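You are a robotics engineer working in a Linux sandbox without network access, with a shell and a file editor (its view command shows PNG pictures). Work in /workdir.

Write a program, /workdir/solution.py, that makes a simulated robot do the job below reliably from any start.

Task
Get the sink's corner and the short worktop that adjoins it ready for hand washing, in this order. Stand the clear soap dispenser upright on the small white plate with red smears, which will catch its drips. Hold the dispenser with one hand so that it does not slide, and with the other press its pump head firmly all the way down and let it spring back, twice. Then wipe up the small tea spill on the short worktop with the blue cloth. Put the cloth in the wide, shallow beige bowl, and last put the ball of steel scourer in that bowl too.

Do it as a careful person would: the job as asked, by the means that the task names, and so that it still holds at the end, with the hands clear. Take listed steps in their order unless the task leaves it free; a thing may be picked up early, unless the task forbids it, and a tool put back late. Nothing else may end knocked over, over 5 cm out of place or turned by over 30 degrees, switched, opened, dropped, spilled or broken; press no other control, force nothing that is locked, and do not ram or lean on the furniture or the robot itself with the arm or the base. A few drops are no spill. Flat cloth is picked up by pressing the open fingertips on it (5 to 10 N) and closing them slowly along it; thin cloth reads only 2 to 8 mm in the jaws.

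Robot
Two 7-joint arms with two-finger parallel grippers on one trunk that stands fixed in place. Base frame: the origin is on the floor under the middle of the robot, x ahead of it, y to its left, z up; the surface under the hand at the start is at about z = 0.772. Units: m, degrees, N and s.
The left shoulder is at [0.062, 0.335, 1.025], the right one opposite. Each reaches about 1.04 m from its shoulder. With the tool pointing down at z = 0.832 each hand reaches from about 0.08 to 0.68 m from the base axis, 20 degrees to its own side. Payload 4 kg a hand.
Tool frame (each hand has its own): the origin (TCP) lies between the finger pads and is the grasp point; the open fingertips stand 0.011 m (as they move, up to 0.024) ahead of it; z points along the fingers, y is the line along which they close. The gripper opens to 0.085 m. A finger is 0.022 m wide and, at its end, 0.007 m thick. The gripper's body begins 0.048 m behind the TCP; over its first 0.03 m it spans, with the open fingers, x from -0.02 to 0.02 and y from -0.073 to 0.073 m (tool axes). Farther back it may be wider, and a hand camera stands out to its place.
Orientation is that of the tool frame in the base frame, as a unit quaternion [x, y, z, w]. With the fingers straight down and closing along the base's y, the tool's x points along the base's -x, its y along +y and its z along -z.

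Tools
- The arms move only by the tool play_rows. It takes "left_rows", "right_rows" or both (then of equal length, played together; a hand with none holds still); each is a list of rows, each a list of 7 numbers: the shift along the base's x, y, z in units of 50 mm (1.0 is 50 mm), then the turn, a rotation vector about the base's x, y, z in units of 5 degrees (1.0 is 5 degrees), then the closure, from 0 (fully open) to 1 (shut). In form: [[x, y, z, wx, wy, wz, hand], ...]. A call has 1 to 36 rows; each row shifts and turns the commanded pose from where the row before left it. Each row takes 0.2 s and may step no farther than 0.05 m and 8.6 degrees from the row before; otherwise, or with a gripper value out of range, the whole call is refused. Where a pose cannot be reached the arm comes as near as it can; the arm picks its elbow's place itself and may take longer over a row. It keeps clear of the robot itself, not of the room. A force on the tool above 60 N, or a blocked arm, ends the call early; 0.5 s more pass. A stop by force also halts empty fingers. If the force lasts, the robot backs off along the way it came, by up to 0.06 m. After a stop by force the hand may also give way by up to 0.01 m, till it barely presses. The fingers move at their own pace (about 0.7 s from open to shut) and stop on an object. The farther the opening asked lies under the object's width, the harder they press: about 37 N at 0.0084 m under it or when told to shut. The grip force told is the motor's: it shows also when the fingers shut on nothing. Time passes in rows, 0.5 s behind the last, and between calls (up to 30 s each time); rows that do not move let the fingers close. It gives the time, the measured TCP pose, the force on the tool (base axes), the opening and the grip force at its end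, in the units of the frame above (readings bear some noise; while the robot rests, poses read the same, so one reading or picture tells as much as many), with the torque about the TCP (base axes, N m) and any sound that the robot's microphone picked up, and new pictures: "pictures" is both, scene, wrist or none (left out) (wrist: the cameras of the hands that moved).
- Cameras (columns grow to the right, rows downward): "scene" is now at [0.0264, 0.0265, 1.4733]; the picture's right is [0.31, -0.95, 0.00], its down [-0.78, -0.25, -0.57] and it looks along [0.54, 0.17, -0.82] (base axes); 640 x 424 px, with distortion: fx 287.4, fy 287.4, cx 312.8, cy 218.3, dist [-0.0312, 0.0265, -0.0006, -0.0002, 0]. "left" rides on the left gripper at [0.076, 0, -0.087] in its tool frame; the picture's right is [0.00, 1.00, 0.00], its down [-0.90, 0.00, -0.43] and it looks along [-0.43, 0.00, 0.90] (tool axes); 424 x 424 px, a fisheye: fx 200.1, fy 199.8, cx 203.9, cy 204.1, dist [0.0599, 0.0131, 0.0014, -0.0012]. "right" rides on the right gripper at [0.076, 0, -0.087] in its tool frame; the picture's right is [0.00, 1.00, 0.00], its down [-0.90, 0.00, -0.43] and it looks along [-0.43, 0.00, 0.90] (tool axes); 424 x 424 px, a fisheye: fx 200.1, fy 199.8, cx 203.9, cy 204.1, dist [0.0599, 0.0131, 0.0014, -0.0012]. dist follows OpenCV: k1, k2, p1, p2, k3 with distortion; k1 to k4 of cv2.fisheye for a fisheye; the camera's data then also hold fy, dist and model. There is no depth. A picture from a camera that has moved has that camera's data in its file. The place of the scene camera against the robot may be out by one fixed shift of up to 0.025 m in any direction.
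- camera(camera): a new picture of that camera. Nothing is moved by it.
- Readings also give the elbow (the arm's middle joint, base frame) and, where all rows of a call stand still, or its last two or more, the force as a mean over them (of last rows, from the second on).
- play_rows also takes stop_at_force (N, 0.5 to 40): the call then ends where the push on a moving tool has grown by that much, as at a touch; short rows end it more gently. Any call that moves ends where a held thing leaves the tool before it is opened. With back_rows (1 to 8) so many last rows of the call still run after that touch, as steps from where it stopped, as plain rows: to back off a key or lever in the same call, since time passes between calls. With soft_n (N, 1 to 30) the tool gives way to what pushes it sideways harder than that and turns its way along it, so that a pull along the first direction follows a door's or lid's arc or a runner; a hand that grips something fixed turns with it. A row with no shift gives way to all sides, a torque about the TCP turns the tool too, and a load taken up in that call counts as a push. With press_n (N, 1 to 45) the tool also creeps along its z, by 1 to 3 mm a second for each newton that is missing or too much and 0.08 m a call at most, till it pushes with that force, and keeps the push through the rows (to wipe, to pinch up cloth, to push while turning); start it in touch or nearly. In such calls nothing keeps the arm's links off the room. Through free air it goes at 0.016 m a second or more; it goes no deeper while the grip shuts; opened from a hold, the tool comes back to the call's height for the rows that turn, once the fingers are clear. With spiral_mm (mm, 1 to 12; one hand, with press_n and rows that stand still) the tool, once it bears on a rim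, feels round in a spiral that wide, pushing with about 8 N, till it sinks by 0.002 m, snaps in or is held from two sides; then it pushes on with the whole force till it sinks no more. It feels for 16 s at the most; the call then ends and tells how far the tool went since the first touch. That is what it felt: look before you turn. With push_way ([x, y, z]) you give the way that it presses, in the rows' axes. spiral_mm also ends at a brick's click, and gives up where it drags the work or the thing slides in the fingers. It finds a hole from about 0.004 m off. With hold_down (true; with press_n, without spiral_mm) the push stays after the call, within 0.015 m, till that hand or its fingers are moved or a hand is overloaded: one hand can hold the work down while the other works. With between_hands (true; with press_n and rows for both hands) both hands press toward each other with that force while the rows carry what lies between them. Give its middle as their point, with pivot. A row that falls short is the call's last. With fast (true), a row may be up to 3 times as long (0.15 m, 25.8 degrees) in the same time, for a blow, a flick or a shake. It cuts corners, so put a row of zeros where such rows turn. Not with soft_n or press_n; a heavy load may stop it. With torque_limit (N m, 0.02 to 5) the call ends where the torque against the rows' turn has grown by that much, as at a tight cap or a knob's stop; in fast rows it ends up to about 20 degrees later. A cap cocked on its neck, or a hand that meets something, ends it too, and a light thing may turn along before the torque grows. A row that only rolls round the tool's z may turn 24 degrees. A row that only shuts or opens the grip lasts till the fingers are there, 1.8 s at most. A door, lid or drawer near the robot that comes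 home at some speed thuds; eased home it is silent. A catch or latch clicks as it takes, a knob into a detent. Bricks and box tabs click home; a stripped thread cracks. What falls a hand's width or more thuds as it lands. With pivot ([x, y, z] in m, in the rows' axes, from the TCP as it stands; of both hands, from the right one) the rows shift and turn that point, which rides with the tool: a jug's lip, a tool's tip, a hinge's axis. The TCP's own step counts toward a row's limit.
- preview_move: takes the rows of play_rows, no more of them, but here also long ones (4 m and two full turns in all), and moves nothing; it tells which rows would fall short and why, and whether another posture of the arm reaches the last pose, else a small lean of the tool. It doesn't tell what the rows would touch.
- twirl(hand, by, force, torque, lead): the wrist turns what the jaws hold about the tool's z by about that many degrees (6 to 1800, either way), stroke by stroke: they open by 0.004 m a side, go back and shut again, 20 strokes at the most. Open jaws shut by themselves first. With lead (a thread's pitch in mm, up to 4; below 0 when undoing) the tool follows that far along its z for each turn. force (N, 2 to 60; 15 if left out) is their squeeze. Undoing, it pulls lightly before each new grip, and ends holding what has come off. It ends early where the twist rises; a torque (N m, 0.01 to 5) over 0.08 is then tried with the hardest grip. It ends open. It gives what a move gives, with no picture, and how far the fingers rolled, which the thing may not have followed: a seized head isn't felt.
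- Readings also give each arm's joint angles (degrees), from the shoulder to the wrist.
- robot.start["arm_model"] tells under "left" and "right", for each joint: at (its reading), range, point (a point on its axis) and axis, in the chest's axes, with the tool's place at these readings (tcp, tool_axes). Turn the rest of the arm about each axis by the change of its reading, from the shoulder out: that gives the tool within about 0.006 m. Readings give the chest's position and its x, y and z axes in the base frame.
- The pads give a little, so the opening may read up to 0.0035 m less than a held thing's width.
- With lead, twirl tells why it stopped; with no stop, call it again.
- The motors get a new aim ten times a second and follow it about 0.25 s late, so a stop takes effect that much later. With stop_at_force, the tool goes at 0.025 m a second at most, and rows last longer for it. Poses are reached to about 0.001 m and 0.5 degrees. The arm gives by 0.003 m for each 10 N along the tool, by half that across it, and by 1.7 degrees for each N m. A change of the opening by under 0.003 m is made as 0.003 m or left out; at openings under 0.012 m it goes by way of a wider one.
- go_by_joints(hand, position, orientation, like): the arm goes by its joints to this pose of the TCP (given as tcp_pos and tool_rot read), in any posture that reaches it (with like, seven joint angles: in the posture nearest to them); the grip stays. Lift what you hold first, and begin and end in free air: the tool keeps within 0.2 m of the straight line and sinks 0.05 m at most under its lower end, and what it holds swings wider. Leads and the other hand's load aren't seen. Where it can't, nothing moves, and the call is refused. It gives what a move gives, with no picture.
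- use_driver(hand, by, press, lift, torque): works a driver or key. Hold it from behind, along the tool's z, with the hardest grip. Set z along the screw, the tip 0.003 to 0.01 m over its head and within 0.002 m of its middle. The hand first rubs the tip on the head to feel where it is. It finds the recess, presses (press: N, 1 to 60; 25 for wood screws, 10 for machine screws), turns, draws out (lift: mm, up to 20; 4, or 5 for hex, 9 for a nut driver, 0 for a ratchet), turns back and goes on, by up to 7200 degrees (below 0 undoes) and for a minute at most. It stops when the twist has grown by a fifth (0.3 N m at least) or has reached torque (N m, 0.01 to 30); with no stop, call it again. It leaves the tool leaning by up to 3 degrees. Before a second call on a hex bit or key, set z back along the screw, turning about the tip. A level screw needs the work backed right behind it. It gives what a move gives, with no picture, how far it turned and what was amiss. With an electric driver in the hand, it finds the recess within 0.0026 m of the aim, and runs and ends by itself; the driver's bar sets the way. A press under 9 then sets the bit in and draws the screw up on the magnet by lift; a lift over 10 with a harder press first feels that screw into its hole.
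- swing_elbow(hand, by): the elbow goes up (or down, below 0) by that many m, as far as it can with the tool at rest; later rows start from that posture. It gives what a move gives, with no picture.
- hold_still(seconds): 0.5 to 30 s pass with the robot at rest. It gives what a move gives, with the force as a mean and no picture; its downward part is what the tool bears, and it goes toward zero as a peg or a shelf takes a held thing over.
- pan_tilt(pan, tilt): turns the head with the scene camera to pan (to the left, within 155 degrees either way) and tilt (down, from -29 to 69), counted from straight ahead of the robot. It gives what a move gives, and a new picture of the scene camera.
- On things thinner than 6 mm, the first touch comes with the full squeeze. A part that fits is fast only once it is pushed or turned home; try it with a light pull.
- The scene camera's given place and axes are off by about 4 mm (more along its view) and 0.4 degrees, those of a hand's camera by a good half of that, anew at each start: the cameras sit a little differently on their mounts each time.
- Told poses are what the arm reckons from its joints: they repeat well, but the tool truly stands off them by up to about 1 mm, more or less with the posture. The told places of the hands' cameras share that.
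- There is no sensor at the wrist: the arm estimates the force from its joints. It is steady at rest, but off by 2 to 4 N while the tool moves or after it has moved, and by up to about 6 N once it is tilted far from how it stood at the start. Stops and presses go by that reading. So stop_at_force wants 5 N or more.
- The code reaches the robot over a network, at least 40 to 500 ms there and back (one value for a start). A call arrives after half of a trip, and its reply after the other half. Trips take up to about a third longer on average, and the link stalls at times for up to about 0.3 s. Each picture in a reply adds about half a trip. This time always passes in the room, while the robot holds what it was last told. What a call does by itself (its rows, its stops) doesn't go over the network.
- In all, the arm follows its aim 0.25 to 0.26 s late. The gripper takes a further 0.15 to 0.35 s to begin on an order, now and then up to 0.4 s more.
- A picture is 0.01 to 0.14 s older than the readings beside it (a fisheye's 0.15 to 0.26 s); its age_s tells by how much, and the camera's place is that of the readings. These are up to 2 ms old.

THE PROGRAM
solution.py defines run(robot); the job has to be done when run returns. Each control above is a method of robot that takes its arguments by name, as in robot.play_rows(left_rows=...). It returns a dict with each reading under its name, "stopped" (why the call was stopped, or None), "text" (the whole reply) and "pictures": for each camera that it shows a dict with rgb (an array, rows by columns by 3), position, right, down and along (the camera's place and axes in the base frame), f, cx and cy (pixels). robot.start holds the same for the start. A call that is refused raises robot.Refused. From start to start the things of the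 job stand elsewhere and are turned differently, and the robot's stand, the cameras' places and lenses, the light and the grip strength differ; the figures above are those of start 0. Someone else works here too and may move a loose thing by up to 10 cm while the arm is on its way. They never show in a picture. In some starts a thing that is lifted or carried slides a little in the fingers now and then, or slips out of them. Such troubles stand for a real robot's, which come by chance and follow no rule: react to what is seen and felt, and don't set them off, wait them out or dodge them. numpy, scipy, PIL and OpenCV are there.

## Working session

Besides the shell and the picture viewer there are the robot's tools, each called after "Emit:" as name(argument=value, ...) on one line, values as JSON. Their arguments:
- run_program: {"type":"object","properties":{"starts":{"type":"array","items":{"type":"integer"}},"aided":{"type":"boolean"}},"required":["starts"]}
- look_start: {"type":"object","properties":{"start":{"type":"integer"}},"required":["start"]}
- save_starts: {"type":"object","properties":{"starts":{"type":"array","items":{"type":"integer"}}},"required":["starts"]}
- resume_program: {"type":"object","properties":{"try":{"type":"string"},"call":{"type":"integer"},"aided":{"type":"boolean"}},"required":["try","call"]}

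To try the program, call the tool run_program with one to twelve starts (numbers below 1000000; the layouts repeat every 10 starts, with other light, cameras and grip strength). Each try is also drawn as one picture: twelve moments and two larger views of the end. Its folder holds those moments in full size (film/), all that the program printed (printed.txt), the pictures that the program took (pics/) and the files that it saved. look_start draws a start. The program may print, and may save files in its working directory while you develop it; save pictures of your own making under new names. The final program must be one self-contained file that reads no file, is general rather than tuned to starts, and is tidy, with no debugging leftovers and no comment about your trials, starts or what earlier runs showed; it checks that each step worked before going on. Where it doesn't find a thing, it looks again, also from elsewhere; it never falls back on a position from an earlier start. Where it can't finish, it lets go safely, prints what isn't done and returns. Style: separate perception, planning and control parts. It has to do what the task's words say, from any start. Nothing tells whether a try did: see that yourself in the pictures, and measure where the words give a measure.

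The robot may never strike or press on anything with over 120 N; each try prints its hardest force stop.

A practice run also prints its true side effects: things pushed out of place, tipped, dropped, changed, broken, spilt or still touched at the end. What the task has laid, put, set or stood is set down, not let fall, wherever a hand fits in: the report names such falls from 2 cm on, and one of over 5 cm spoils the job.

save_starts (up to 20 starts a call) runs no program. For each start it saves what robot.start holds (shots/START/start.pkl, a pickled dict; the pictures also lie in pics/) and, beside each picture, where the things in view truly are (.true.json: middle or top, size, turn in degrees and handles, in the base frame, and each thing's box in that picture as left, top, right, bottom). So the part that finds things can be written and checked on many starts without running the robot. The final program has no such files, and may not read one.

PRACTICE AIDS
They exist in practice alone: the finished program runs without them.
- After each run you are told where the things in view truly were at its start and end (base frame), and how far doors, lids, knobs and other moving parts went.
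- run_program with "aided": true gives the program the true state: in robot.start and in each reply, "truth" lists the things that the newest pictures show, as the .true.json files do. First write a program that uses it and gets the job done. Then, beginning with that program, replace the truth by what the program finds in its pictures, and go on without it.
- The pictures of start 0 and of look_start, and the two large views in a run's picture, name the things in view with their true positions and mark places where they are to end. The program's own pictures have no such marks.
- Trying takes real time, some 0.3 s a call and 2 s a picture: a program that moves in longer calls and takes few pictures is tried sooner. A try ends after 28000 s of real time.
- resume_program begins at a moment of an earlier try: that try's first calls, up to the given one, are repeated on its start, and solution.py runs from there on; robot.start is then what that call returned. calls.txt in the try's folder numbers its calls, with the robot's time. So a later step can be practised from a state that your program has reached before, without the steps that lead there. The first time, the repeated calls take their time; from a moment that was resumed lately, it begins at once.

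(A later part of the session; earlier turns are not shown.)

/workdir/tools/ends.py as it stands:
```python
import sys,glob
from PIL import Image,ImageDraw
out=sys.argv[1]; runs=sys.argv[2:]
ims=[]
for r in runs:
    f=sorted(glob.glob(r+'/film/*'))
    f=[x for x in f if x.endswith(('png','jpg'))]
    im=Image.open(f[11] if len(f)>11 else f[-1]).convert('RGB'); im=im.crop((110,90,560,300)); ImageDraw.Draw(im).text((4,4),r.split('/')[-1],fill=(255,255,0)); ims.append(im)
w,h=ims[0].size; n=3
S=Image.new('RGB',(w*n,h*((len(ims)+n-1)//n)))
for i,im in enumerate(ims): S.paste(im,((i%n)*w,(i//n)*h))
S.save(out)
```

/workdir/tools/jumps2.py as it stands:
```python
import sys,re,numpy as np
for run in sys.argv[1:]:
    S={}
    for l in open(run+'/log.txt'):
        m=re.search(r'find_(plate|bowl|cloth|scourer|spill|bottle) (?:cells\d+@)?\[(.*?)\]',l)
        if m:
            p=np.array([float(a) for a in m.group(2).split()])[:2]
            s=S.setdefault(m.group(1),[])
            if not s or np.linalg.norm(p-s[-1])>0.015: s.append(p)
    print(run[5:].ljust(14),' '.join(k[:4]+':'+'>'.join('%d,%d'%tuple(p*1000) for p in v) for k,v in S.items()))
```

```bash
cd /workdir && sed -n 800,1250p src/main.py
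```

```text
                seen = self.bottle_near(foot)
                if seen is None or apart(seen, foot) > 0.015:
                    break
                foot = seen
            else:
                self.bottle, self.heading = foot, heading
                self.right.move(side_grasp(foot, heading), step=0.015)
                return
            for back in self.BOTTLE_APPROACH[:self.BOTTLE_APPROACH.index(stage)][::-1]:
                self.right.move(side_grasp(foot, heading, *back))
            self.nozzle = NozzleVotes()
            foot = self.search_bottle() if seen is None else seen
        raise Mishap("the dispenser does not stay in one place")

    def bottle_in_hand(self):
        """Where the foot of the dispenser between the right fingers is, by the right camera or else the left."""
        expected = held_foot(self.right.pose)
        for view in chain([self.right.look()], self.views_from_above(expected)):
            foot = find_bottle_in_hand(view, expected)
            if foot is not None:
                return foot
        raise Mishap("the dispenser is not between the fingers")

    @property
    def bottle_gripped(self):
        return self.right.holding and abs(self.right.opening - 2 * BOTTLE_RADIUS) < 0.006

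    def grip_bottle(self):
        self.gripped_at = self.right.pose
        self.right.grip(1.0)
        if not self.bottle_gripped:
            raise Mishap("the fingers have not closed on the dispenser")

    # ---- standing it on the plate

    def swing(self, foot, heading):
        """Turns the right hand about the dispenser's axis in short arcs, and the dispenser too if it is held."""
        if self.right.holding:
            self.nozzle.turn(heading - self.heading)
        for between in np.linspace(self.heading, heading, 1 + max(1, math.ceil(abs(heading - self.heading) / 40)))[1:]:
            self.right.move(side_grasp(foot, between), step=0.015)
        self.heading = heading

    def set_bottle_down(self, floor, slid=0.0):
        self.bottle = at_height(self.bottle, floor)
        self.right.move(side_grasp(self.bottle + (slid + 0.003) * UP, self.heading), step=0.008)
        self.right.creep(side_grasp(self.bottle, self.heading).position, step=0.001)
        self.right.grip(0.0)

    def carry_bottle_to_plate(self):
        """Carries it just over the rim in short stages, and measures after each how far it has slid down.

        After a long slide it is set down for a new grip, or, from over the rim, taken straight to the middle.
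        """
        first_hang = self.right.pose.position[2] - self.bottle_in_hand()[2]
        goal_heading = self.reachable_heading(at_height(self.plate, PLATE_FLOOR), [])
        self.swing(at_height(self.bottle, self.BOTTLE_CARRY), self.heading)
        for _ in range(25):
            foot = self.bottle_in_hand()
            slid = self.right.pose.position[2] - foot[2] - first_hang
            arrived = apart(self.bottle, self.plate) < 0.008
            seen = self.search("plate", find_plate) if arrived else find_plate(self.left.look())
            self.plate = self.plate if seen is None else seen
            gap = apart(self.bottle, self.plate)
            if gap < 0.008:
                self.set_bottle_down(PLATE_FLOOR, slid)
                return
            if slid < 0.012:
                share, height = carry_stage(gap) / gap, self.BOTTLE_CARRY
            elif beside_plate(foot, self.plate):
                self.set_bottle_down(WORKTOP, slid)
                raise Mishap("the dispenser has slid down in the fingers")
            else:
                share, height = 1.0, foot[2] + 0.004
            self.bottle = self.bottle + share * (at_height(self.plate, self.bottle[2]) - self.bottle)
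            self.swing(at_height(self.bottle, height + slid), self.heading + share * (goal_heading - self.heading))
        raise Mishap("the dispenser does not get to the plate")

    def aim_nozzle(self):
        """Turns the dispenser stroke by stroke till its drips would fall on the plate, not on the holding hand."""
        headings = [h for h in headings_at(self.bottle, 0) if self.right.can_reach([side_grasp(self.bottle, h)])]
        lowest, highest = min(headings + [self.heading]), max(headings + [self.heading])
        for _ in range(9):
            self.swing(self.bottle, (lowest + highest) / 2)
            for view in self.views_from_above(self.bottle):
                self.nozzle.add(view, self.bottle)
                if self.nozzle.sure:
                    break
            stroke = nozzle_stroke(self.nozzle.azimuth, lowest, highest)
            if stroke is None:
                return
            self.swing(self.bottle, stroke[0])
            self.grip_bottle()
            self.swing(self.bottle + 0.003 * UP, self.heading)
            self.bottle = at_height(self.plate, PLATE_FLOOR)
            self.swing(self.bottle + 0.003 * UP, stroke[1])
            self.set_bottle_down(PLATE_FLOOR)
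            self.bottle = at_height(self.bottle_in_hand(), PLATE_FLOOR)

    def stand_dispenser(self):
        """Ends with the dispenser standing free on the plate and the open right hand round it."""
        self.plate = self.search("plate", find_plate)
        self.reach_round_bottle()
        self.bottle_in_hand()
        self.plate = self.search("plate", find_plate)
        if apart(self.bottle, self.plate) > 0.025:
            self.grip_bottle()
            self.carry_bottle_to_plate()
        self.bottle = at_height(self.bottle_in_hand(), PLATE_FLOOR)
        if self.presses < 2:
            self.aim_nozzle()
        self.plate = self.search("plate", find_plate)
        if apart(self.bottle_in_hand(), self.plate) > 0.035:
            raise Mishap("the dispenser is not in the middle of the plate")

    # ---- the pump

    def pump_twice(self):
        """Counts a press when the head has sunk by its whole travel, as felt by the left hand or as seen."""
        if self.heading is None:
            self.stand_dispenser()
        self.grip_bottle()
        foot = self.bottle_in_hand()
        at_rest = pump_depth(self.right.look(), foot)
        self.bottle = at_height(foot, PLATE_FLOOR)
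        head = self.bottle + BOTTLE_HEIGHT * UP
        yaw = easy_yaw(head) + 8
        frames = down_frames(head, [yaw, yaw + 20], [8, 16, 24, 32], [])
        frame = self.reachable_frame(head + FINGERTIP * UP, frames, [0.05])
        above, just_above = (Pose(head + gap * UP - FINGERTIP * frame[:, 2], frame) for gap in (0.05, 0.008))
        self.left.grip(1.0)
        self.left.move(above)
        while self.presses < 2:
            self.left.move(just_above, step=0.015)
            self.left.press(24, rows=12)
            sunk = just_above.position[2] - 0.008 - self.left.pose.position[2]
            felt = self.left.push > 16 and abs(sunk - PUMP_TRAVEL) < 0.004
            if not felt and pump_depth(self.right.look(), foot) - at_rest < PUMP_TRAVEL - 0.0015:
                raise Mishap("the pump head did not go all the way down")
            self.presses += 1
            self.left.move(above, step=0.015)
            if all(pump_depth(self.right.look(), foot) - at_rest > 0.003 for _ in range(4)):
                raise Mishap("the pump head did not spring back")

    def leave_dispenser_standing(self):
        """Takes both hands away and sees that the dispenser stands on the plate; else stands it there again."""
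        self.back_off()
        self.plate = self.search("plate", find_plate)
        seen = self.bottle_near(self.bottle)
        if seen is None or apart(seen, self.plate) > 0.045:
            self.stand_dispenser()
            raise Mishap("the dispenser had to be stood on the plate again")
        self.bottle = seen

    # ---- the cloth and the spill

    def look_at_dishes(self):
        self.bowl = self.search("bowl", find_bowl)
        self.plate = self.search("plate", find_plate)

    def still_holding(self, name):
        if not self.left.holding:
            raise Mishap(f"the {name} is not in the fingers")

    def locate_cloth(self, view):
        """Where to pinch it. What it lies on is told by a first look at the height of the bowl's rim."""
        cells = find_cloth(view, BOWL_RIM)
        if cells is not None:
            cells = find_cloth(view, self.resting_point(cells)[2])
        return None if cells is None else pinch_area(cells, self.dishes)

    def take_cloth(self):
        def frames_for(cells, point):
            return down_frames(point - 0.01 * UP, cloth_yaws(cells), [0, 10, 20, 30], self.obstacles_round(point))

        cells = self.search("cloth", self.locate_cloth)
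        self.left.grip(0.47)
        grasp = self.home_in("cloth", self.locate_cloth, cells, 0.03, frames_for, [0.11, 0.06])
        self.left.move(Pose(grasp.position - 0.03 * grasp.rotation[:, 2], grasp.rotation), step=0.015)
        self.left.creep(grasp.position)
        self.left.pinch(7)
        self.left.move(raised(grasp, self.CLOTH_CARRY), step=0.015)
        self.still_holding("cloth")

    def wipe_once(self, cells):
        yaw = easy_yaw(cells.mean(0)) + 5
        path = wiping_path(cells, yaw, self.dishes)
        start = at_height(path[0], WORKTOP + FINGERTIP + 0.009)
        frame = down_frame(yaw)
        self.travel(Pose(at_height(start, self.CLOTH_CARRY), frame))
        self.still_holding("cloth")
        self.left.move(Pose(start, frame), step=0.015)
        self.left.rub(path, 7)
        self.left.move(Pose(at_height(path[-1], self.CLOTH_CARRY), frame), step=0.02)
        self.still_holding("cloth")

    def traces_left(self):
        """Looks at the place of the spill from beyond it, where the hanging cloth does not hide it."""
        centre = self.spill.mean(0)
        for beyond, rise in ((0.11, 0.01), (0.13, 0.08)):
            yaw = easy_yaw(centre) + 15
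            self.travel(Pose(at_height(centre, self.CLOTH_CARRY + rise) + beyond * bearing(yaw), down_frame(yaw)))
            self.still_holding("cloth")
            traces = find_traces(self.left.look(), centre, self.dishes)
            if traces is not None:
                return traces
        raise Mishap("the place of the spill is hidden")

    def wipe_spill(self):
        """Goes over the whole spill twice, then over whatever is still to be seen of it."""
        self.look_at_dishes()
        if self.spill is None:
            self.spill = self.search("spill", lambda view: find_spill(view, self.plate))
        if not self.left.holding:
            self.take_cloth()
        traces = self.traces_left()
        for done in range(6):
            self.wipe_once(np.vstack([self.spill, traces]) if done < 2 else traces)
            traces = self.traces_left()
            if done > 0 and len(traces) == 0:
                return
        print("A mark near the spill does not come off with the cloth.")

    # ---- the scourer and the bowl

    def locate_scourer(self, view):
        """Finds it on the worktop, or at the height of the dish that it seems to lie on."""
        centre = find_scourer(view, self.plate, WORKTOP)
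        if centre is not None and self.resting_point(centre)[2] > WORKTOP:
            return find_scourer(view, self.plate, self.resting_point(centre)[2])
        return centre

    def take_scourer(self):
        def frames_for(_, point):
            yaws = [max(easy_yaw(point) - 12, 0) + more for more in (0, 30, 60, 90)]
            lean = np.clip(150 * (point[0] - 0.55), 0, 22)
            return down_frames(point, yaws, [lean, lean + 10, lean + 20], self.obstacles_round(point))

        self.left.grip(0.0)
        centre = self.search("scourer", self.locate_scourer, first=1)
        grasp = self.home_in("scourer", self.locate_scourer, centre, 0.026, frames_for, [0.11, 0.05])
        along = grasp.rotation[:, 2]
        point = grasp.position - 0.013 * at_height(along, 0)
        self.left.move(Pose(point - 0.025 * along, grasp.rotation), step=0.012)
        self.left.creep(point)
        self.left.grip(1.0)
        if not 0.03 < self.left.opening < 0.07:
            self.left.grip(0.0)
            raise Mishap("the fingers have not closed on the scourer")
        self.left.move(raised(Pose(point - 0.06 * along, grasp.rotation), self.SCOURER_CARRY), step=0.015)
        self.still_holding("scourer")

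    def over_bowl(self, z):
        """Brings the left hand over the bowl's middle, wherever that is by now, and returns the look from there."""
        for _ in range(6):
            point = at_height(self.bowl, z)
            frames = [down_frame(easy_yaw(point) + more) for more in (0, 20, 40)]
            self.travel(Pose(point, self.reachable_frame(point, frames, [])))
            view = self.left.look()
            seen = find_bowl(view)
            self.bowl = self.search("bowl", find_bowl) if seen is None else seen
            if seen is not None and apart(seen, point) < 0.018:
                return view
        raise Mishap("the bowl does not stay in one place")

    def cloth_in_bowl(self):
        cells = find_cloth(self.over_bowl(BOWL_RIM + 0.15), BOWL_FLOOR)
        return cells is not None and np.percentile(apart(cells, self.bowl), 98) < BOWL_RADIUS - 0.005

    def scourer_in_bowl(self):
        centre = find_scourer(self.over_bowl(BOWL_RIM + 0.15), self.plate, BOWL_FLOOR + 0.005)
        return centre is not None and apart(centre, self.bowl) < BOWL_WELL - 0.01

    def put_in_bowl(self, name, take, lies_inside, carry, lowest, release):
        if not self.left.holding:
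            if lies_inside():
                return
            take()
        self.over_bowl(carry)
        self.still_holding(name)
        frame = self.left.pose.rotation
        self.left.move(Pose(at_height(self.bowl, carry), frame))
        self.left.move(Pose(at_height(self.bowl, lowest + 0.015), frame), step=0.015)
        self.left.creep(at_height(self.bowl, lowest), step=0.003)
        self.left.grip(release)
        self.left.move(Pose(at_height(self.bowl, carry), frame), step=0.02)
        if not lies_inside():
            raise Mishap(f"the {name} does not lie inside the bowl")

    def put_cloth_in_bowl(self):
        self.put_in_bowl("cloth", self.take_cloth, self.cloth_in_bowl, self.CLOTH_CARRY,
                         lowest=BOWL_FLOOR + FINGERTIP + 0.008, release=0.4)

    def put_scourer_in_bowl(self):
        self.put_in_bowl("scourer", self.take_scourer, self.scourer_in_bowl, self.SCOURER_CARRY,
                         lowest=BOWL_FLOOR + 0.028, release=0.1)

    # ---- clearing the hands

    def back_off(self):
        """Takes both hands to their lookouts. A lifted dispenser is put back; cloth or scourer stay in the hand."""
        self.left.move(raised(self.left.pose, OVER_BOTTLE), step=0.02)
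        self.left.move(LEFT_LOOKOUTS[0])
        if not self.left.holding:
            self.left.grip(0.0)
        if self.bottle_gripped and self.right.pose.position[2] > self.gripped_at.position[2] + 0.002:
            over = at_height(self.gripped_at.position, self.right.pose.position[2])
            self.right.move(Pose(over, self.gripped_at.rotation), step=0.015)
            self.right.creep(self.gripped_at.position, step=0.002)
        self.right.grip(0.0)
        if self.heading is not None:
            self.heading = None
            self.right.shift(-0.11 * self.right.pose.rotation[:, 2], step=0.02)
        here = self.right.pose
        self.right.move(Pose(at_height(here.position, max(here.position[2], OVER_BOTTLE)), here.rotation))
        self.right.move(RIGHT_LOOKOUTS[0])

    def let_go(self):
        """Sets down what the left hand still holds, under its lookout."""
        if self.left.holding:
            self.left.creep(at_height(self.left.pose.position, WORKTOP + FINGERTIP + 0.002))
            self.left.grip(0.0)
            self.back_off()


def run(robot):
    job = Job(robot)

    def worked(name, action):
        try:
            action()
            return True
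        except (Mishap, robot.Refused) as mishap:
            print(f"A try to {name} ended early: {mishap}.")
            return False

    steps = [("get the hands ready", job.take_up_lookouts),
             ("stand the dispenser on the plate", job.stand_dispenser),
             ("press the pump twice", job.pump_twice),
             ("let go of the dispenser", job.leave_dispenser_standing),
             ("wipe up the spill", job.wipe_spill),
             ("put the cloth in the bowl", job.put_cloth_in_bowl),
             ("put the scourer in the bowl", job.put_scourer_in_bowl),
             ("leave all in place with the hands clear", job.leave_dispenser_standing)]
    failures = 0
    while steps and failures < 6:
        if worked(*steps[0]):
            steps, failures = steps[1:], 0
        else:
            failures += 1
            worked("back off", job.back_off)
    worked("let go", job.let_go)
    print("Not done: " + "; ".join(name for name, _ in steps) + "." if steps else "The job is done.")
```

```bash
cd /workdir && python tools/ends.py view/ends.png runs/025_* && python tools/jumps2.py runs/025_* 2>&1 | tail -30
```

```text
025_start2067  plat:448,-32 bott:524,-182>445,-20 bowl:378,428 spil:410,198 clot:565,167>594,173>575,166>593,172>376,447 scou:743,170>379,429
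025_start4100  plat:443,-83 bott:628,-188>442,-80 bowl:368,406 spil:405,146 clot:562,121>591,121>571,114>590,120>368,416 scou:670,206>690,195>376,398
025_start4211  plat:444,-29 bott:510,-207>442,-27 bowl:334,472 spil:404,201 clot:562,170>591,176>571,169>589,174>335,475 scou:727,81>324,479
025_start4322  plat:448,-83 bott:653,-274>441,-75 bowl:376,410 spil:410,146 clot:566,122>596,121>575,115>593,121>376,424 scou:782,57>372,405
025_start4433  plat:394,-81 bott:528,-293>395,-84 bowl:406,388 spil:355,149 clot:519,125>542,125>521,119>540,123>413,387 scou:730,18>403,377
025_start4544  plat:446,-83 bott:540,-256>449,-77 bowl:382,402 spil:407,146 clot:565,121>593,121>573,115>592,120>382,417 scou:751,65>383,402
025_start4655  plat:444,-129 bott:638,-246>442,-133 bowl:352,316 spil:406,98 clot:562,79>590,72>572,66>590,71>356,331 scou:681,-38>352,317
025_start4766  plat:448,-30 bott:427,-214>447,-26 bowl:350,388 spil:410,198 clot:563,168>592,174>574,168>592,174>356,412 scou:702,64>358,391
025_start4877  plat:444,-32 bott:520,-185>436,-29 bowl:374,436 spil:407,200 clot:564,168>592,175>578,171>592,176>571,166>590,172>374,445 scou:737,173>370,425
025_start4988  plat:448,-29 bott:495,-191>443,-27 bowl:370,418 spil:407,198 clot:564,170>592,176>572,168>591,174>377,424 scou:777,14>367,410
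025_start5099  plat:444,-75 bott:585,-259>443,-72 bowl:392,394 spil:403,153 clot:559,130>588,130>567,122>586,127>387,411 scou:770,117>384,389
025_start5110  plat:451,-78 bott:629,-194>448,-75 bowl:372,402 spil:410,149 clot:566,126>595,126>574,120>593,126>371,412 scou:670,217>695,202>370,403
```

View /workdir/view/ends.png

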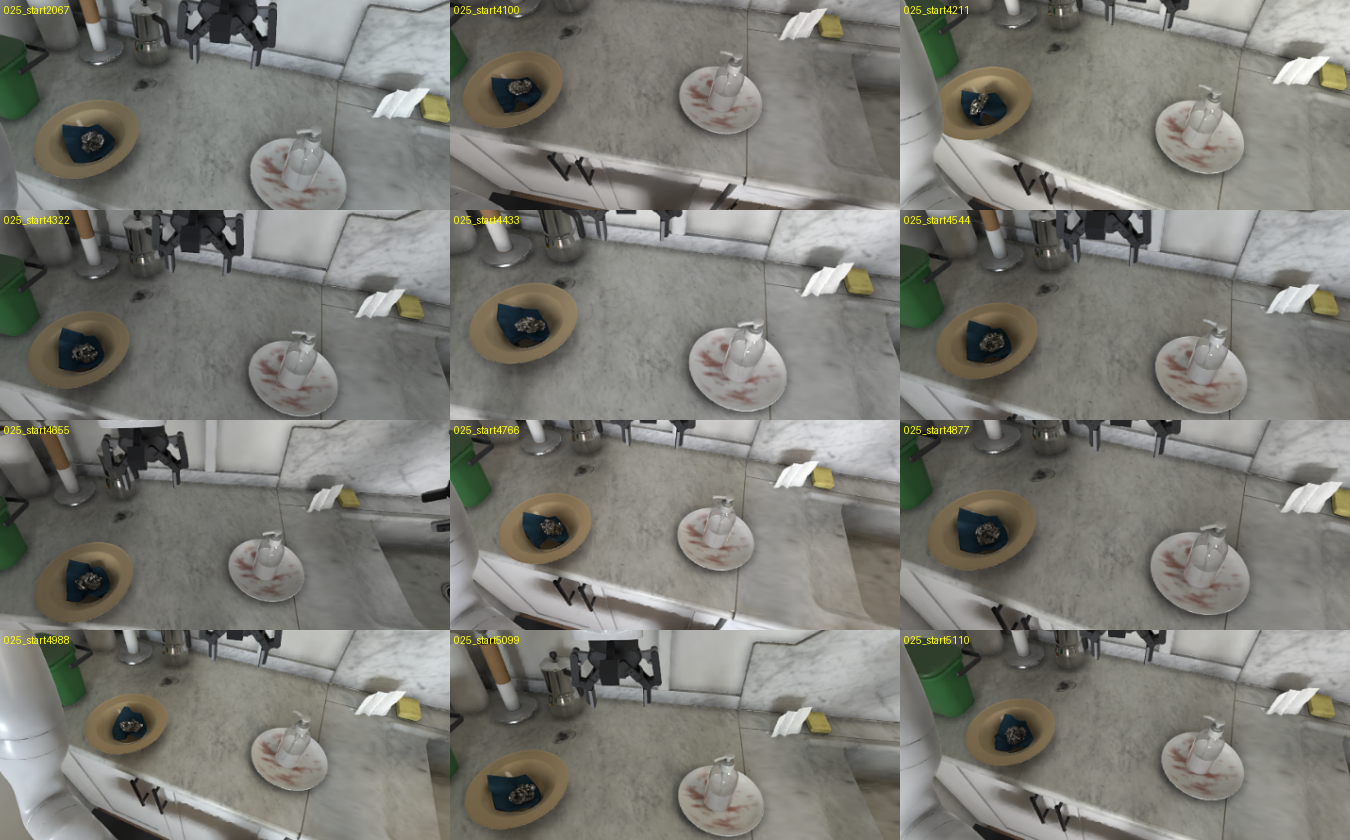

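Emit:
run_program(starts=[736,1039,2071,6010,6121,6232,6343,6454,6565,6676,6787,6898])

```text
start 736: the program ran to its end; ended at 244 s after 178 calls; force stops 0; side effects: none; picture: runs/026_start736/film.png
truly, at the start (base frame, m): clear soap dispenser middle [0.428, -0.216, 0.972], turned -81.0 degrees; side plate middle [0.447, -0.03, 0.91], turned -90.0 degrees; soap pump middle [0.422, -0.221, 1.056], slid to -0.0 (shut 0.0, open 0.009); blue scouring cloth middle [0.594, 0.179, 0.912], its own corners [[0.539, 0.212, 0.901], [0.561, 0.122, 0.901], [0.639, 0.156, 0.931], [0.639, 0.242, 0.901]], 94% lying open; pasta bowl middle [0.351, 0.397, 0.922], turned -14.0 degrees; steel scourer middle [0.705, 0.065, 0.912], turned 34.0 degrees
truly, at the end (base frame, m): clear soap dispenser middle [0.446, -0.03, 0.978], turned -175.0 degrees; side plate middle [0.448, -0.03, 0.91], turned -90.0 degrees; soap pump middle [0.442, -0.024, 1.062], slid to -0.0 (shut 0.0, open 0.009); blue scouring cloth middle [0.353, 0.404, 0.917], its own corners [[0.301, 0.4, 0.909], [0.333, 0.347, 0.906], [0.398, 0.388, 0.934], [0.393, 0.433, 0.913]], 78% lying open; pasta bowl middle [0.351, 0.397, 0.922], turned -14.0 degrees; steel scourer middle [0.351, 0.387, 0.927], turned 76.0 degrees; creased paper towel middle [0.729, -0.237, 0.932], its own corners [[0.725, -0.175, 0.9], [0.762, -0.266, 0.9], [0.781, -0.289, 0.961], [0.711, -0.197, 0.973]], 29% lying open; yellow sponge middle [0.782, -0.338, 0.911]
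truly, parts that move: soap pump slides from 0 (shut) to 9 (open) mm: -0 at the start, -0 to 9 on the way, -0 at the end; hot tap turns from 0 (shut) to 90 (open) degrees: 0 at the start, 0 to 0 on the way, 0 at the end; swivel spout turns from 0 (shut) to 80 (open) degrees: 0 at the start, 0 to 0 on the way, 0 at the end; cold tap turns from 0 (shut) to 90 (open) degrees: 0 at the start, 0 to 0 on the way, 0 at the end; right pan cupboard door turns from 0 (shut) to 108 (open) degrees: 0 at the start, 0 to 0 on the way, 0 at the end; food waste caddy lid turns from 0 (shut) to 108 (open) degrees: -0 at the start, -0 to -0 on the way, -0 at the end; food waste caddy handle turns from -94 (shut) to 94 (open) degrees: -94 at the start, -94 to -94 on the way, -94 at the end
The job is done.
t 242.6 pics 53 calls 178

start 1039: the program ran to its end; ended at 185 s after 168 calls; force stops 0; side effects: none; picture: runs/026_start1039/film.png
truly, at the start (base frame, m): clear soap dispenser middle [0.586, -0.261, 0.972], turned -162.0 degrees; side plate middle [0.447, -0.08, 0.91], turned -90.0 degrees; soap pump middle [0.581, -0.256, 1.056], slid to -0.0 (shut 0.0, open 0.009); blue scouring cloth middle [0.594, 0.129, 0.912], its own corners [[0.539, 0.162, 0.901], [0.561, 0.072, 0.901], [0.639, 0.106, 0.931], [0.639, 0.192, 0.901]], 94% lying open; pasta bowl middle [0.398, 0.391, 0.922], turned -5.0 degrees; steel scourer middle [0.773, 0.112, 0.912], turned 121.0 degrees
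truly, at the end (base frame, m): clear soap dispenser middle [0.451, -0.077, 0.978], turned -177.0 degrees; side plate middle [0.447, -0.08, 0.91], turned -90.0 degrees; soap pump middle [0.447, -0.07, 1.062], slid to -0.0 (shut 0.0, open 0.009); blue scouring cloth middle [0.4, 0.395, 0.915], its own corners [[0.337, 0.394, 0.92], [0.395, 0.33, 0.92], [0.45, 0.392, 0.928], [0.417, 0.468, 0.941]], 94% lying open; pasta bowl middle [0.398, 0.391, 0.922], turned -5.0 degrees; steel scourer middle [0.391, 0.381, 0.923], turned 167.0 degrees; creased paper towel middle [0.729, -0.287, 0.932], its own corners [[0.725, -0.225, 0.9], [0.762, -0.316, 0.9], [0.781, -0.339, 0.961], [0.711, -0.247, 0.973]], 29% lying open; yellow sponge middle [0.782, -0.388, 0.911]
truly, parts that move: soap pump slides from 0 (shut) to 9 (open) mm: -0 at the start, -0 to 9 on the way, -0 at the end; hot tap turns from 0 (shut) to 90 (open) degrees: 0 at the start, 0 to 0 on the way, 0 at the end; swivel spout turns from 0 (shut) to 80 (open) degrees: 0 at the start, 0 to 0 on the way, 0 at the end; cold tap turns from 0 (shut) to 90 (open) degrees: 0 at the start, 0 to 0 on the way, 0 at the end; right pan cupboard door turns from 0 (shut) to 108 (open) degrees: 0 at the start, 0 to 0 on the way, 0 at the end; food waste caddy lid turns from 0 (shut) to 108 (open) degrees: -0 at the start, -0 to -0 on the way, -0 at the end; food waste caddy handle turns from -94 (shut) to 94 (open) degrees: -94 at the start, -94 to -94 on the way, -94 at the end; left pan cupboard door turns from 0 (shut) to 108 (open) degrees: 0 at the start, 0 to 0 on the way, 0 at the end
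The job is done.
t 184.6 pics 51 calls 168

start 2071: the program ran to its end; ended at 171 s after 156 calls; force stops 0; side effects: none; picture: runs/026_start2071/film.png
truly, at the start (base frame, m): clear soap dispenser middle [0.511, -0.206, 0.972], turned 128.0 degrees; side plate middle [0.447, -0.03, 0.91], turned -90.0 degrees; soap pump middle [0.514, -0.199, 1.056], slid to -0.0 (shut 0.0, open 0.009); blue scouring cloth middle [0.594, 0.179, 0.912], its own corners [[0.539, 0.212, 0.901], [0.561, 0.122, 0.901], [0.639, 0.156, 0.931], [0.639, 0.242, 0.901]], 94% lying open; pasta bowl middle [0.336, 0.471, 0.922], turned 180.0 degrees; steel scourer middle [0.735, 0.08, 0.912], turned -45.0 degrees
truly, at the end (base frame, m): clear soap dispenser middle [0.441, -0.029, 0.978], turned 141.0 degrees; side plate middle [0.448, -0.03, 0.91], turned -90.0 degrees; soap pump middle [0.443, -0.021, 1.062], slid to -0.0 (shut 0.0, open 0.009); blue scouring cloth middle [0.335, 0.487, 0.916], its own corners [[0.277, 0.472, 0.917], [0.337, 0.421, 0.907], [0.379, 0.487, 0.934], [0.343, 0.558, 0.951]], 88% lying open; pasta bowl middle [0.336, 0.471, 0.922], turned 180.0 degrees; steel scourer middle [0.341, 0.477, 0.923], turned 17.0 degrees; creased paper towel middle [0.729, -0.237, 0.932], its own corners [[0.725, -0.175, 0.9], [0.762, -0.266, 0.9], [0.781, -0.289, 0.961], [0.711, -0.197, 0.973]], 29% lying open; yellow sponge middle [0.782, -0.338, 0.911]
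truly, parts that move: soap pump slides from 0 (shut) to 9 (open) mm: -0 at the start, -0 to 9 on the way, -0 at the end; hot tap turns from 0 (shut) to 90 (open) degrees: 0 at the start, 0 to 0 on the way, 0 at the end; swivel spout turns from 0 (shut) to 80 (open) degrees: 0 at the start, 0 to 0 on the way, 0 at the end; cold tap turns from 0 (shut) to 90 (open) degrees: 0 at the start, 0 to 0 on the way, 0 at the end; right pan cupboard door turns from 0 (shut) to 108 (open) degrees: 0 at the start, 0 to 0 on the way, 0 at the end; food waste caddy lid turns from 0 (shut) to 108 (open) degrees: -0 at the start, -0 to -0 on the way, -0 at the end; food waste caddy handle turns from -94 (shut) to 94 (open) degrees: -94 at the start, -94 to -94 on the way, -94 at the end; left pan cupboard door turns from 0 (shut) to 108 (open) degrees: 0 at the start, 0 to 0 on the way, 0 at the end
The job is done.
t 170.5 pics 49 calls 156

start 6010: the program ran to its end; ended at 185 s after 168 calls; force stops 0; side effects: none; picture: runs/026_start6010/film.png
truly, at the start (base frame, m): clear soap dispenser middle [0.627, -0.197, 0.972], turned 77.0 degrees; side plate middle [0.447, -0.08, 0.91], turned -90.0 degrees; soap pump middle [0.634, -0.195, 1.056], slid to -0.0 (shut 0.0, open 0.009); blue scouring cloth middle [0.594, 0.129, 0.912], its own corners [[0.539, 0.162, 0.901], [0.561, 0.072, 0.901], [0.639, 0.106, 0.931], [0.639, 0.192, 0.901]], 94% lying open; pasta bowl middle [0.37, 0.408, 0.922], turned -170.0 degrees; steel scourer middle [0.697, 0.202, 0.912], turned -26.0 degrees
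truly, at the end (base frame, m): clear soap dispenser middle [0.446, -0.082, 0.978], turned 137.0 degrees; side plate middle [0.448, -0.08, 0.91], turned -90.0 degrees; soap pump middle [0.449, -0.074, 1.062], slid to -0.0 (shut 0.0, open 0.009); blue scouring cloth middle [0.37, 0.417, 0.915], its own corners [[0.309, 0.426, 0.925], [0.348, 0.363, 0.907], [0.415, 0.404, 0.931], [0.401, 0.483, 0.942]], 91% lying open; pasta bowl middle [0.37, 0.408, 0.922], turned -170.0 degrees; steel scourer middle [0.372, 0.406, 0.923], turned 8.0 degrees; creased paper towel middle [0.729, -0.287, 0.932], its own corners [[0.725, -0.225, 0.9], [0.762, -0.316, 0.9], [0.781, -0.339, 0.961], [0.711, -0.247, 0.973]], 29% lying open; yellow sponge middle [0.782, -0.388, 0.911]
truly, parts that move: soap pump slides from 0 (shut) to 9 (open) mm: -0 at the start, -0 to 9 on the way, -0 at the end; hot tap turns from 0 (shut) to 90 (open) degrees: 0 at the start, 0 to 0 on the way, 0 at the end; cold tap turns from 0 (shut) to 90 (open) degrees: 0 at the start, 0 to 0 on the way, 0 at the end; right pan cupboard door turns from 0 (shut) to 108 (open) degrees: 0 at the start, 0 to 0 on the way, 0 at the end; food waste caddy lid turns from 0 (shut) to 108 (open) degrees: -0 at the start, -0 to -0 on the way, -0 at the end; food waste caddy handle turns from -94 (shut) to 94 (open) degrees: -94 at the start, -94 to -94 on the way, -94 at the end; left pan cupboard door turns from 0 (shut) to 108 (open) degrees: 0 at the start, 0 to 0 on the way, 0 at the end
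The job is done.
t 184.7 pics 51 calls 168

start 6121: the program ran to its end; ended at 172 s after 156 calls; force stops 0; side effects: none; picture: runs/026_start6121/film.png
truly, at the start (base frame, m): clear soap dispenser middle [0.511, -0.206, 0.972], turned 128.0 degrees; side plate middle [0.447, -0.03, 0.91], turned -90.0 degrees; soap pump middle [0.514, -0.199, 1.056], slid to -0.0 (shut 0.0, open 0.009); blue scouring cloth middle [0.594, 0.179, 0.912], its own corners [[0.539, 0.212, 0.901], [0.561, 0.122, 0.901], [0.639, 0.156, 0.931], [0.639, 0.242, 0.901]], 94% lying open; pasta bowl middle [0.336, 0.471, 0.922], turned 180.0 degrees; steel scourer middle [0.735, 0.08, 0.912], turned -45.0 degrees
truly, at the end (base frame, m): clear soap dispenser middle [0.443, -0.027, 0.978], turned 141.0 degrees; side plate middle [0.448, -0.03, 0.91], turned -90.0 degrees; soap pump middle [0.445, -0.02, 1.062], slid to -0.0 (shut 0.0, open 0.009); blue scouring cloth middle [0.334, 0.486, 0.917], its own corners [[0.286, 0.472, 0.908], [0.327, 0.419, 0.907], [0.381, 0.483, 0.932], [0.349, 0.558, 0.949]], 89% lying open; pasta bowl middle [0.336, 0.471, 0.922], turned 180.0 degrees; steel scourer middle [0.341, 0.472, 0.924], turned 21.0 degrees; creased paper towel middle [0.729, -0.237, 0.932], its own corners [[0.725, -0.175, 0.9], [0.762, -0.266, 0.9], [0.781, -0.289, 0.961], [0.711, -0.197, 0.973]], 29% lying open; yellow sponge middle [0.782, -0.338, 0.911]
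truly, parts that move: soap pump slides from 0 (shut) to 9 (open) mm: -0 at the start, -0 to 9 on the way, -0 at the end; hot tap turns from 0 (shut) to 90 (open) degrees: 0 at the start, 0 to 0 on the way, 0 at the end; cold tap turns from 0 (shut) to 90 (open) degrees: 0 at the start, 0 to 0 on the way, 0 at the end; right pan cupboard door turns from 0 (shut) to 108 (open) degrees: 0 at the start, 0 to 0 on the way, 0 at the end; food waste caddy lid turns from 0 (shut) to 108 (open) degrees: -0 at the start, -0 to -0 on the way, -0 at the end; food waste caddy handle turns from -94 (shut) to 94 (open) degrees: -94 at the start, -94 to -94 on the way, -94 at the end; left pan cupboard door turns from 0 (shut) to 108 (open) degrees: 0 at the start, 0 to 0 on the way, 0 at the end
The job is done.
t 171.5 pics 49 calls 156

start 6232: the program ran to its end; ended at 191 s after 156 calls; force stops 0; side effects: none; picture: runs/026_start6232/film.png
truly, at the start (base frame, m): clear soap dispenser middle [0.658, -0.276, 0.972], turned 113.0 degrees; side plate middle [0.447, -0.08, 0.91], turned -90.0 degrees; soap pump middle [0.663, -0.27, 1.056], slid to -0.0 (shut 0.0, open 0.009); blue scouring cloth middle [0.594, 0.129, 0.912], its own corners [[0.539, 0.162, 0.901], [0.561, 0.072, 0.901], [0.639, 0.106, 0.931], [0.639, 0.192, 0.901]], 94% lying open; pasta bowl middle [0.374, 0.413, 0.922], turned -46.0 degrees; steel scourer middle [0.775, 0.059, 0.912], turned -130.0 degrees; cold tap middle [0.705, -0.764, 1.154], turned to 0.0 degrees (shut 0.0, open 90.0)
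truly, at the end (base frame, m): clear soap dispenser middle [0.448, -0.079, 0.978], turned 155.0 degrees; side plate middle [0.448, -0.08, 0.91], turned -90.0 degrees; soap pump middle [0.448, -0.072, 1.062], slid to -0.0 (shut 0.0, open 0.009); blue scouring cloth middle [0.362, 0.432, 0.922], its own corners [[0.302, 0.426, 0.934], [0.356, 0.366, 0.914], [0.417, 0.431, 0.927], [0.382, 0.503, 0.951]], 85% lying open; pasta bowl middle [0.374, 0.413, 0.922], turned -46.0 degrees; steel scourer middle [0.371, 0.41, 0.929], turned -89.0 degrees; creased paper towel middle [0.729, -0.287, 0.932], its own corners [[0.725, -0.225, 0.9], [0.762, -0.316, 0.9], [0.781, -0.34, 0.962], [0.711, -0.247, 0.973]], 29% lying open; yellow sponge middle [0.782, -0.388, 0.911]
truly, parts that move: soap pump slides from 0 (shut) to 9 (open) mm: -0 at the start, -0 to 9 on the way, -0 at the end; cold tap turns from 0 (shut) to 90 (open) degrees: 0 at the start, 0 to 0 on the way, 0 at the end; right pan cupboard door turns from 0 (shut) to 108 (open) degrees: 0 at the start, 0 to 0 on the way, 0 at the end; food waste caddy lid turns from 0 (shut) to 108 (open) degrees: -0 at the start, -0 to -0 on the way, -0 at the end; food waste caddy handle turns from -94 (shut) to 94 (open) degrees: -94 at the start, -94 to -94 on the way, -94 at the end; left pan cupboard door turns from 0 (shut) to 108 (open) degrees: 0 at the start, 0 to 0 on the way, 0 at the end
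The job is done.
t 190.1 pics 49 calls 156

start 6343: the program ran to its end; ended at 181 s after 166 calls; force stops 0; side effects: none; picture: runs/026_start6343/film.png
truly, at the start (base frame, m): clear soap dispenser middle [0.529, -0.293, 0.972], turned -172.0 degrees; side plate middle [0.397, -0.08, 0.91], turned -90.0 degrees; soap pump middle [0.525, -0.287, 1.056], slid to -0.0 (shut 0.0, open 0.009); blue scouring cloth middle [0.544, 0.129, 0.912], its own corners [[0.489, 0.162, 0.901], [0.511, 0.072, 0.901], [0.589, 0.106, 0.931], [0.589, 0.192, 0.901]], 94% lying open; pasta bowl middle [0.409, 0.386, 0.922], turned 111.0 degrees; steel scourer middle [0.731, 0.018, 0.912], turned -82.0 degrees
truly, at the end (base frame, m): clear soap dispenser middle [0.399, -0.086, 0.978], turned 175.0 degrees; side plate middle [0.398, -0.08, 0.91], turned -90.0 degrees; soap pump middle [0.397, -0.079, 1.062], slid to -0.0 (shut 0.0, open 0.009); blue scouring cloth middle [0.411, 0.396, 0.915], its own corners [[0.353, 0.417, 0.925], [0.381, 0.343, 0.906], [0.453, 0.374, 0.932], [0.455, 0.455, 0.945]], 91% lying open; pasta bowl middle [0.409, 0.386, 0.922], turned 111.0 degrees; steel scourer middle [0.403, 0.38, 0.922], turned -43.0 degrees; creased paper towel middle [0.679, -0.287, 0.932], its own corners [[0.675, -0.225, 0.9], [0.712, -0.316, 0.9], [0.731, -0.339, 0.961], [0.661, -0.247, 0.973]], 29% lying open; yellow sponge middle [0.732, -0.388, 0.911]; coffee pot middle [0.69, 0.39, 1.0], turned -120.0 degrees
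truly, parts that move: soap pump slides from 0 (shut) to 9 (open) mm: -0 at the start, -0 to 9 on the way, -0 at the end; hot tap turns from 0 (shut) to 90 (open) degrees: 0 at the start, 0 to 0 on the way, 0 at the end; swivel spout turns from 0 (shut) to 80 (open) degrees: 0 at the start, 0 to 0 on the way, 0 at the end; cold tap turns from 0 (shut) to 90 (open) degrees: 0 at the start, 0 to 0 on the way, 0 at the end; right pan cupboard door turns from 0 (shut) to 108 (open) degrees: 0 at the start, 0 to 0 on the way, 0 at the end; food waste caddy handle turns from -94 (shut) to 94 (open) degrees: -94 at the start, -94 to -94 on the way, -94 at the end; food waste caddy lid turns from 0 (shut) to 108 (open) degrees: -0 at the start, -0 to -0 on the way, -0 at the end
The job is done.
t 180.3 pics 51 calls 166

start 6454: the program ran to its end; ended at 238 s after 189 calls; force stops 0; side effects: none; picture: runs/026_start6454/film.png
truly, at the start (base frame, m): clear soap dispenser middle [0.538, -0.257, 0.972], turned -12.0 degrees; side plate middle [0.447, -0.08, 0.91], turned -90.0 degrees; soap pump middle [0.54, -0.265, 1.056], slid to -0.0 (shut 0.0, open 0.009); blue scouring cloth middle [0.594, 0.129, 0.912], its own corners [[0.539, 0.162, 0.901], [0.561, 0.072, 0.901], [0.639, 0.106, 0.931], [0.639, 0.192, 0.901]], 94% lying open; pasta bowl middle [0.381, 0.406, 0.922], turned -33.0 degrees; steel scourer middle [0.752, 0.07, 0.912], turned 139.0 degrees
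truly, at the end (base frame, m): clear soap dispenser middle [0.45, -0.079, 0.978], turned 138.0 degrees; side plate middle [0.448, -0.08, 0.91], turned -90.0 degrees; soap pump middle [0.452, -0.072, 1.062], slid to -0.0 (shut 0.0, open 0.009); blue scouring cloth middle [0.367, 0.43, 0.919], its own corners [[0.349, 0.381, 0.907], [0.348, 0.383, 0.907], [0.392, 0.45, 0.945], [0.426, 0.461, 0.931]], 55% lying open; pasta bowl middle [0.381, 0.406, 0.922], turned -33.0 degrees; steel scourer middle [0.375, 0.397, 0.924], turned -176.0 degrees; creased paper towel middle [0.729, -0.287, 0.932], its own corners [[0.725, -0.225, 0.9], [0.762, -0.316, 0.9], [0.781, -0.339, 0.961], [0.711, -0.247, 0.973]], 29% lying open; yellow sponge middle [0.782, -0.388, 0.911]
truly, parts that move: soap pump slides from 0 (shut) to 9 (open) mm: -0 at the start, -0 to 9 on the way, -0 at the end; hot tap turns from 0 (shut) to 90 (open) degrees: 0 at the start, 0 to 0 on the way, 0 at the end; swivel spout turns from 0 (shut) to 80 (open) degrees: 0 at the start, 0 to 0 on the way, 0 at the end; cold tap turns from 0 (shut) to 90 (open) degrees: 0 at the start, 0 to 0 on the way, 0 at the end; right pan cupboard door turns from 0 (shut) to 108 (open) degrees: 0 at the start, 0 to 0 on the way, 0 at the end; food waste caddy lid turns from 0 (shut) to 108 (open) degrees: -0 at the start, -0 to -0 on the way, -0 at the end; food waste caddy handle turns from -94 (shut) to 94 (open) degrees: -94 at the start, -94 to -94 on the way, -94 at the end; left pan cupboard door turns from 0 (shut) to 108 (open) degrees: 0 at the start, 0 to 0 on the way, 0 at the end
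The job is done.
t 237.3 pics 55 calls 189

start 6565: the program ran to its end; ended at 208 s after 159 calls; force stops 0; side effects: none; picture: runs/026_start6565/film.png
truly, at the start (base frame, m): clear soap dispenser middle [0.639, -0.245, 0.972], turned 150.0 degrees; side plate middle [0.447, -0.13, 0.91], turned -90.0 degrees; soap pump middle [0.64, -0.237, 1.056], slid to -0.0 (shut 0.0, open 0.009); blue scouring cloth middle [0.594, 0.079, 0.912], its own corners [[0.539, 0.112, 0.901], [0.561, 0.022, 0.901], [0.639, 0.056, 0.931], [0.639, 0.142, 0.901]], 94% lying open; pasta bowl middle [0.353, 0.32, 0.922], turned 176.0 degrees; steel scourer middle [0.685, -0.041, 0.912], turned -109.0 degrees
truly, at the end (base frame, m): clear soap dispenser middle [0.449, -0.134, 0.978], turned -172.0 degrees; side plate middle [0.447, -0.13, 0.91], turned -90.0 degrees; soap pump middle [0.445, -0.128, 1.062], slid to -0.0 (shut 0.0, open 0.009); blue scouring cloth middle [0.357, 0.327, 0.917], its own corners [[0.301, 0.33, 0.907], [0.325, 0.281, 0.907], [0.398, 0.308, 0.932], [0.391, 0.39, 0.943]], 86% lying open; pasta bowl middle [0.353, 0.32, 0.922], turned 176.0 degrees; steel scourer middle [0.366, 0.319, 0.927], turned -79.0 degrees; creased paper towel middle [0.729, -0.337, 0.932], its own corners [[0.725, -0.275, 0.9], [0.762, -0.366, 0.9], [0.781, -0.389, 0.961], [0.711, -0.297, 0.973]], 29% lying open; yellow sponge middle [0.782, -0.438, 0.911]; coffee pot middle [0.74, 0.34, 1.0], turned -120.0 degrees
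truly, parts that move: soap pump slides from 0 (shut) to 9 (open) mm: -0 at the start, -0 to 9 on the way, -0 at the end; right pan cupboard door turns from 0 (shut) to 108 (open) degrees: 0 at the start, 0 to 0 on the way, 0 at the end; food waste caddy lid turns from 0 (shut) to 108 (open) degrees: -0 at the start, -0 to -0 on the way, -0 at the end; food waste caddy handle turns from -94 (shut) to 94 (open) degrees: -94 at the start, -94 to -94 on the way, -94 at the end; left pan cupboard door turns from 0 (shut) to 108 (open) degrees: 0 at the start, 0 to 0 on the way, 0 at the end
The job is done.
t 207.6 pics 49 calls 159

start 6676: the program ran to its end; ended at 207 s after 187 calls; force stops 0; side effects: none; picture: runs/026_start6676/film.png
truly, at the start (base frame, m): clear soap dispenser middle [0.428, -0.216, 0.972], turned -81.0 degrees; side plate middle [0.447, -0.03, 0.91], turned -90.0 degrees; soap pump middle [0.422, -0.221, 1.056], slid to -0.0 (shut 0.0, open 0.009); blue scouring cloth middle [0.594, 0.179, 0.912], its own corners [[0.539, 0.212, 0.901], [0.561, 0.122, 0.901], [0.639, 0.156, 0.931], [0.639, 0.242, 0.901]], 94% lying open; pasta bowl middle [0.351, 0.397, 0.922], turned -14.0 degrees; steel scourer middle [0.705, 0.065, 0.912], turned 34.0 degrees
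truly, at the end (base frame, m): clear soap dispenser middle [0.446, -0.032, 0.978], turned 165.0 degrees; side plate middle [0.448, -0.03, 0.91], turned -90.0 degrees; soap pump middle [0.445, -0.025, 1.062], slid to -0.0 (shut 0.0, open 0.009); blue scouring cloth middle [0.351, 0.405, 0.916], its own corners [[0.29, 0.417, 0.924], [0.326, 0.354, 0.907], [0.395, 0.391, 0.93], [0.384, 0.471, 0.942]], 89% lying open; pasta bowl middle [0.351, 0.397, 0.922], turned -14.0 degrees; steel scourer middle [0.356, 0.393, 0.925], turned 73.0 degrees; hot tap middle [0.705, -0.573, 1.15], turned to 0.0 degrees (shut 0.0, open 90.0); creased paper towel middle [0.729, -0.237, 0.932], its own corners [[0.725, -0.175, 0.9], [0.762, -0.266, 0.9], [0.781, -0.289, 0.961], [0.711, -0.197, 0.973]], 29% lying open; yellow sponge middle [0.782, -0.338, 0.911]
truly, parts that move: soap pump slides from 0 (shut) to 9 (open) mm: -0 at the start, -0 to 9 on the way, -0 at the end; hot tap turns from 0 (shut) to 90 (open) degrees: 0 at the start, 0 to 0 on the way, 0 at the end; swivel spout turns from 0 (shut) to 80 (open) degrees: 0 at the start, 0 to 0 on the way, 0 at the end; cold tap turns from 0 (shut) to 90 (open) degrees: 0 at the start, 0 to 0 on the way, 0 at the end; right pan cupboard door turns from 0 (shut) to 108 (open) degrees: 0 at the start, 0 to 0 on the way, 0 at the end; food waste caddy lid turns from 0 (shut) to 108 (open) degrees: -0 at the start, -0 to -0 on the way, -0 at the end; food waste caddy handle turns from -94 (shut) to 94 (open) degrees: -94 at the start, -94 to -94 on the way, -94 at the end
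The job is done.
t 206.6 pics 55 calls 187

start 6787: the program ran to its end; ended at 190 s after 176 calls; force stops 0; side effects: none; picture: runs/026_start6787/film.png
truly, at the start (base frame, m): clear soap dispenser middle [0.524, -0.19, 0.972], turned -105.0 degrees; side plate middle [0.447, -0.03, 0.91], turned -90.0 degrees; soap pump middle [0.516, -0.192, 1.056], slid to -0.0 (shut 0.0, open 0.009); blue scouring cloth middle [0.594, 0.179, 0.912], its own corners [[0.539, 0.212, 0.901], [0.561, 0.122, 0.901], [0.639, 0.156, 0.931], [0.639, 0.242, 0.901]], 94% lying open; pasta bowl middle [0.376, 0.433, 0.922], turned -127.0 degrees; steel scourer middle [0.741, 0.174, 0.912], turned 169.0 degrees
truly, at the end (base frame, m): clear soap dispenser middle [0.449, -0.024, 0.978], turned -178.0 degrees; side plate middle [0.448, -0.03, 0.91], turned -90.0 degrees; soap pump middle [0.446, -0.018, 1.062], slid to -0.0 (shut 0.0, open 0.009); blue scouring cloth middle [0.375, 0.439, 0.918], its own corners [[0.33, 0.422, 0.907], [0.357, 0.384, 0.907], [0.426, 0.432, 0.924], [0.41, 0.478, 0.915]], 75% lying open; pasta bowl middle [0.376, 0.433, 0.922], turned -127.0 degrees; steel scourer middle [0.382, 0.42, 0.929], turned -133.0 degrees; creased paper towel middle [0.729, -0.237, 0.932], its own corners [[0.725, -0.175, 0.9], [0.762, -0.266, 0.9], [0.781, -0.289, 0.961], [0.711, -0.197, 0.973]], 29% lying open; yellow sponge middle [0.782, -0.338, 0.911]
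truly, parts that move: soap pump slides from 0 (shut) to 9 (open) mm: -0 at the start, -0 to 9 on the way, -0 at the end; hot tap turns from 0 (shut) to 90 (open) degrees: 0 at the start, 0 to 0 on the way, 0 at the end; cold tap turns from 0 (shut) to 90 (open) degrees: 0 at the start, 0 to 0 on the way, 0 at the end; right pan cupboard door turns from 0 (shut) to 108 (open) degrees: 0 at the start, 0 to 0 on the way, 0 at the end; food waste caddy lid turns from 0 (shut) to 108 (open) degrees: -0 at the start, -0 to -0 on the way, -0 at the end; food waste caddy handle turns from -94 (shut) to 94 (open) degrees: -94 at the start, -94 to -94 on the way, -94 at the end; left pan cupboard door turns from 0 (shut) to 108 (open) degrees: 0 at the start, 0 to 0 on the way, 0 at the end
The job is done.
t 189.3 pics 53 calls 176

start 6898: the program ran to its end; ended at 216 s after 198 calls; force stops 0; side effects: none; picture: runs/026_start6898/film.png
truly, at the start (base frame, m): clear soap dispenser middle [0.498, -0.193, 0.972], turned -25.0 degrees; side plate middle [0.447, -0.03, 0.91], turned -90.0 degrees; soap pump middle [0.498, -0.201, 1.056], slid to -0.0 (shut 0.0, open 0.009); blue scouring cloth middle [0.594, 0.179, 0.912], its own corners [[0.539, 0.212, 0.901], [0.561, 0.122, 0.901], [0.639, 0.156, 0.931], [0.639, 0.242, 0.901]], 94% lying open; pasta bowl middle [0.371, 0.422, 0.922], turned -175.0 degrees; steel scourer middle [0.774, 0.016, 0.912], turned 96.0 degrees
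truly, at the end (base frame, m): clear soap dispenser middle [0.447, -0.023, 0.978], turned 117.0 degrees; side plate middle [0.448, -0.03, 0.91], turned -90.0 degrees; soap pump middle [0.452, -0.017, 1.062], slid to -0.0 (shut 0.0, open 0.009); blue scouring cloth middle [0.371, 0.429, 0.918], its own corners [[0.322, 0.421, 0.907], [0.353, 0.373, 0.906], [0.417, 0.415, 0.933], [0.411, 0.462, 0.915]], 75% lying open; pasta bowl middle [0.371, 0.422, 0.922], turned -175.0 degrees; steel scourer middle [0.371, 0.414, 0.928], turned 149.0 degrees; creased paper towel middle [0.729, -0.237, 0.932], its own corners [[0.725, -0.175, 0.9], [0.762, -0.266, 0.9], [0.781, -0.289, 0.961], [0.711, -0.197, 0.973]], 29% lying open; yellow sponge middle [0.782, -0.338, 0.911]
truly, parts that move: soap pump slides from 0 (shut) to 9 (open) mm: -0 at the start, -0 to 9 on the way, -0 at the end; hot tap turns from 0 (shut) to 90 (open) degrees: 0 at the start, 0 to 0 on the way, 0 at the end; cold tap turns from 0 (shut) to 90 (open) degrees: 0 at the start, 0 to 0 on the way, 0 at the end; right pan cupboard door turns from 0 (shut) to 108 (open) degrees: 0 at the start, 0 to 0 on the way, 0 at the end; food waste caddy lid turns from 0 (shut) to 108 (open) degrees: -0 at the start, -0 to -0 on the way, -0 at the end; food waste caddy handle turns from -94 (shut) to 94 (open) degrees: -94 at the start, -94 to -94 on the way, -94 at the end; left pan cupboard door turns from 0 (shut) to 108 (open) degrees: 0 at the start, 0 to 0 on the way, 0 at the end
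The job is done.
t 215.6 pics 57 calls 198
```

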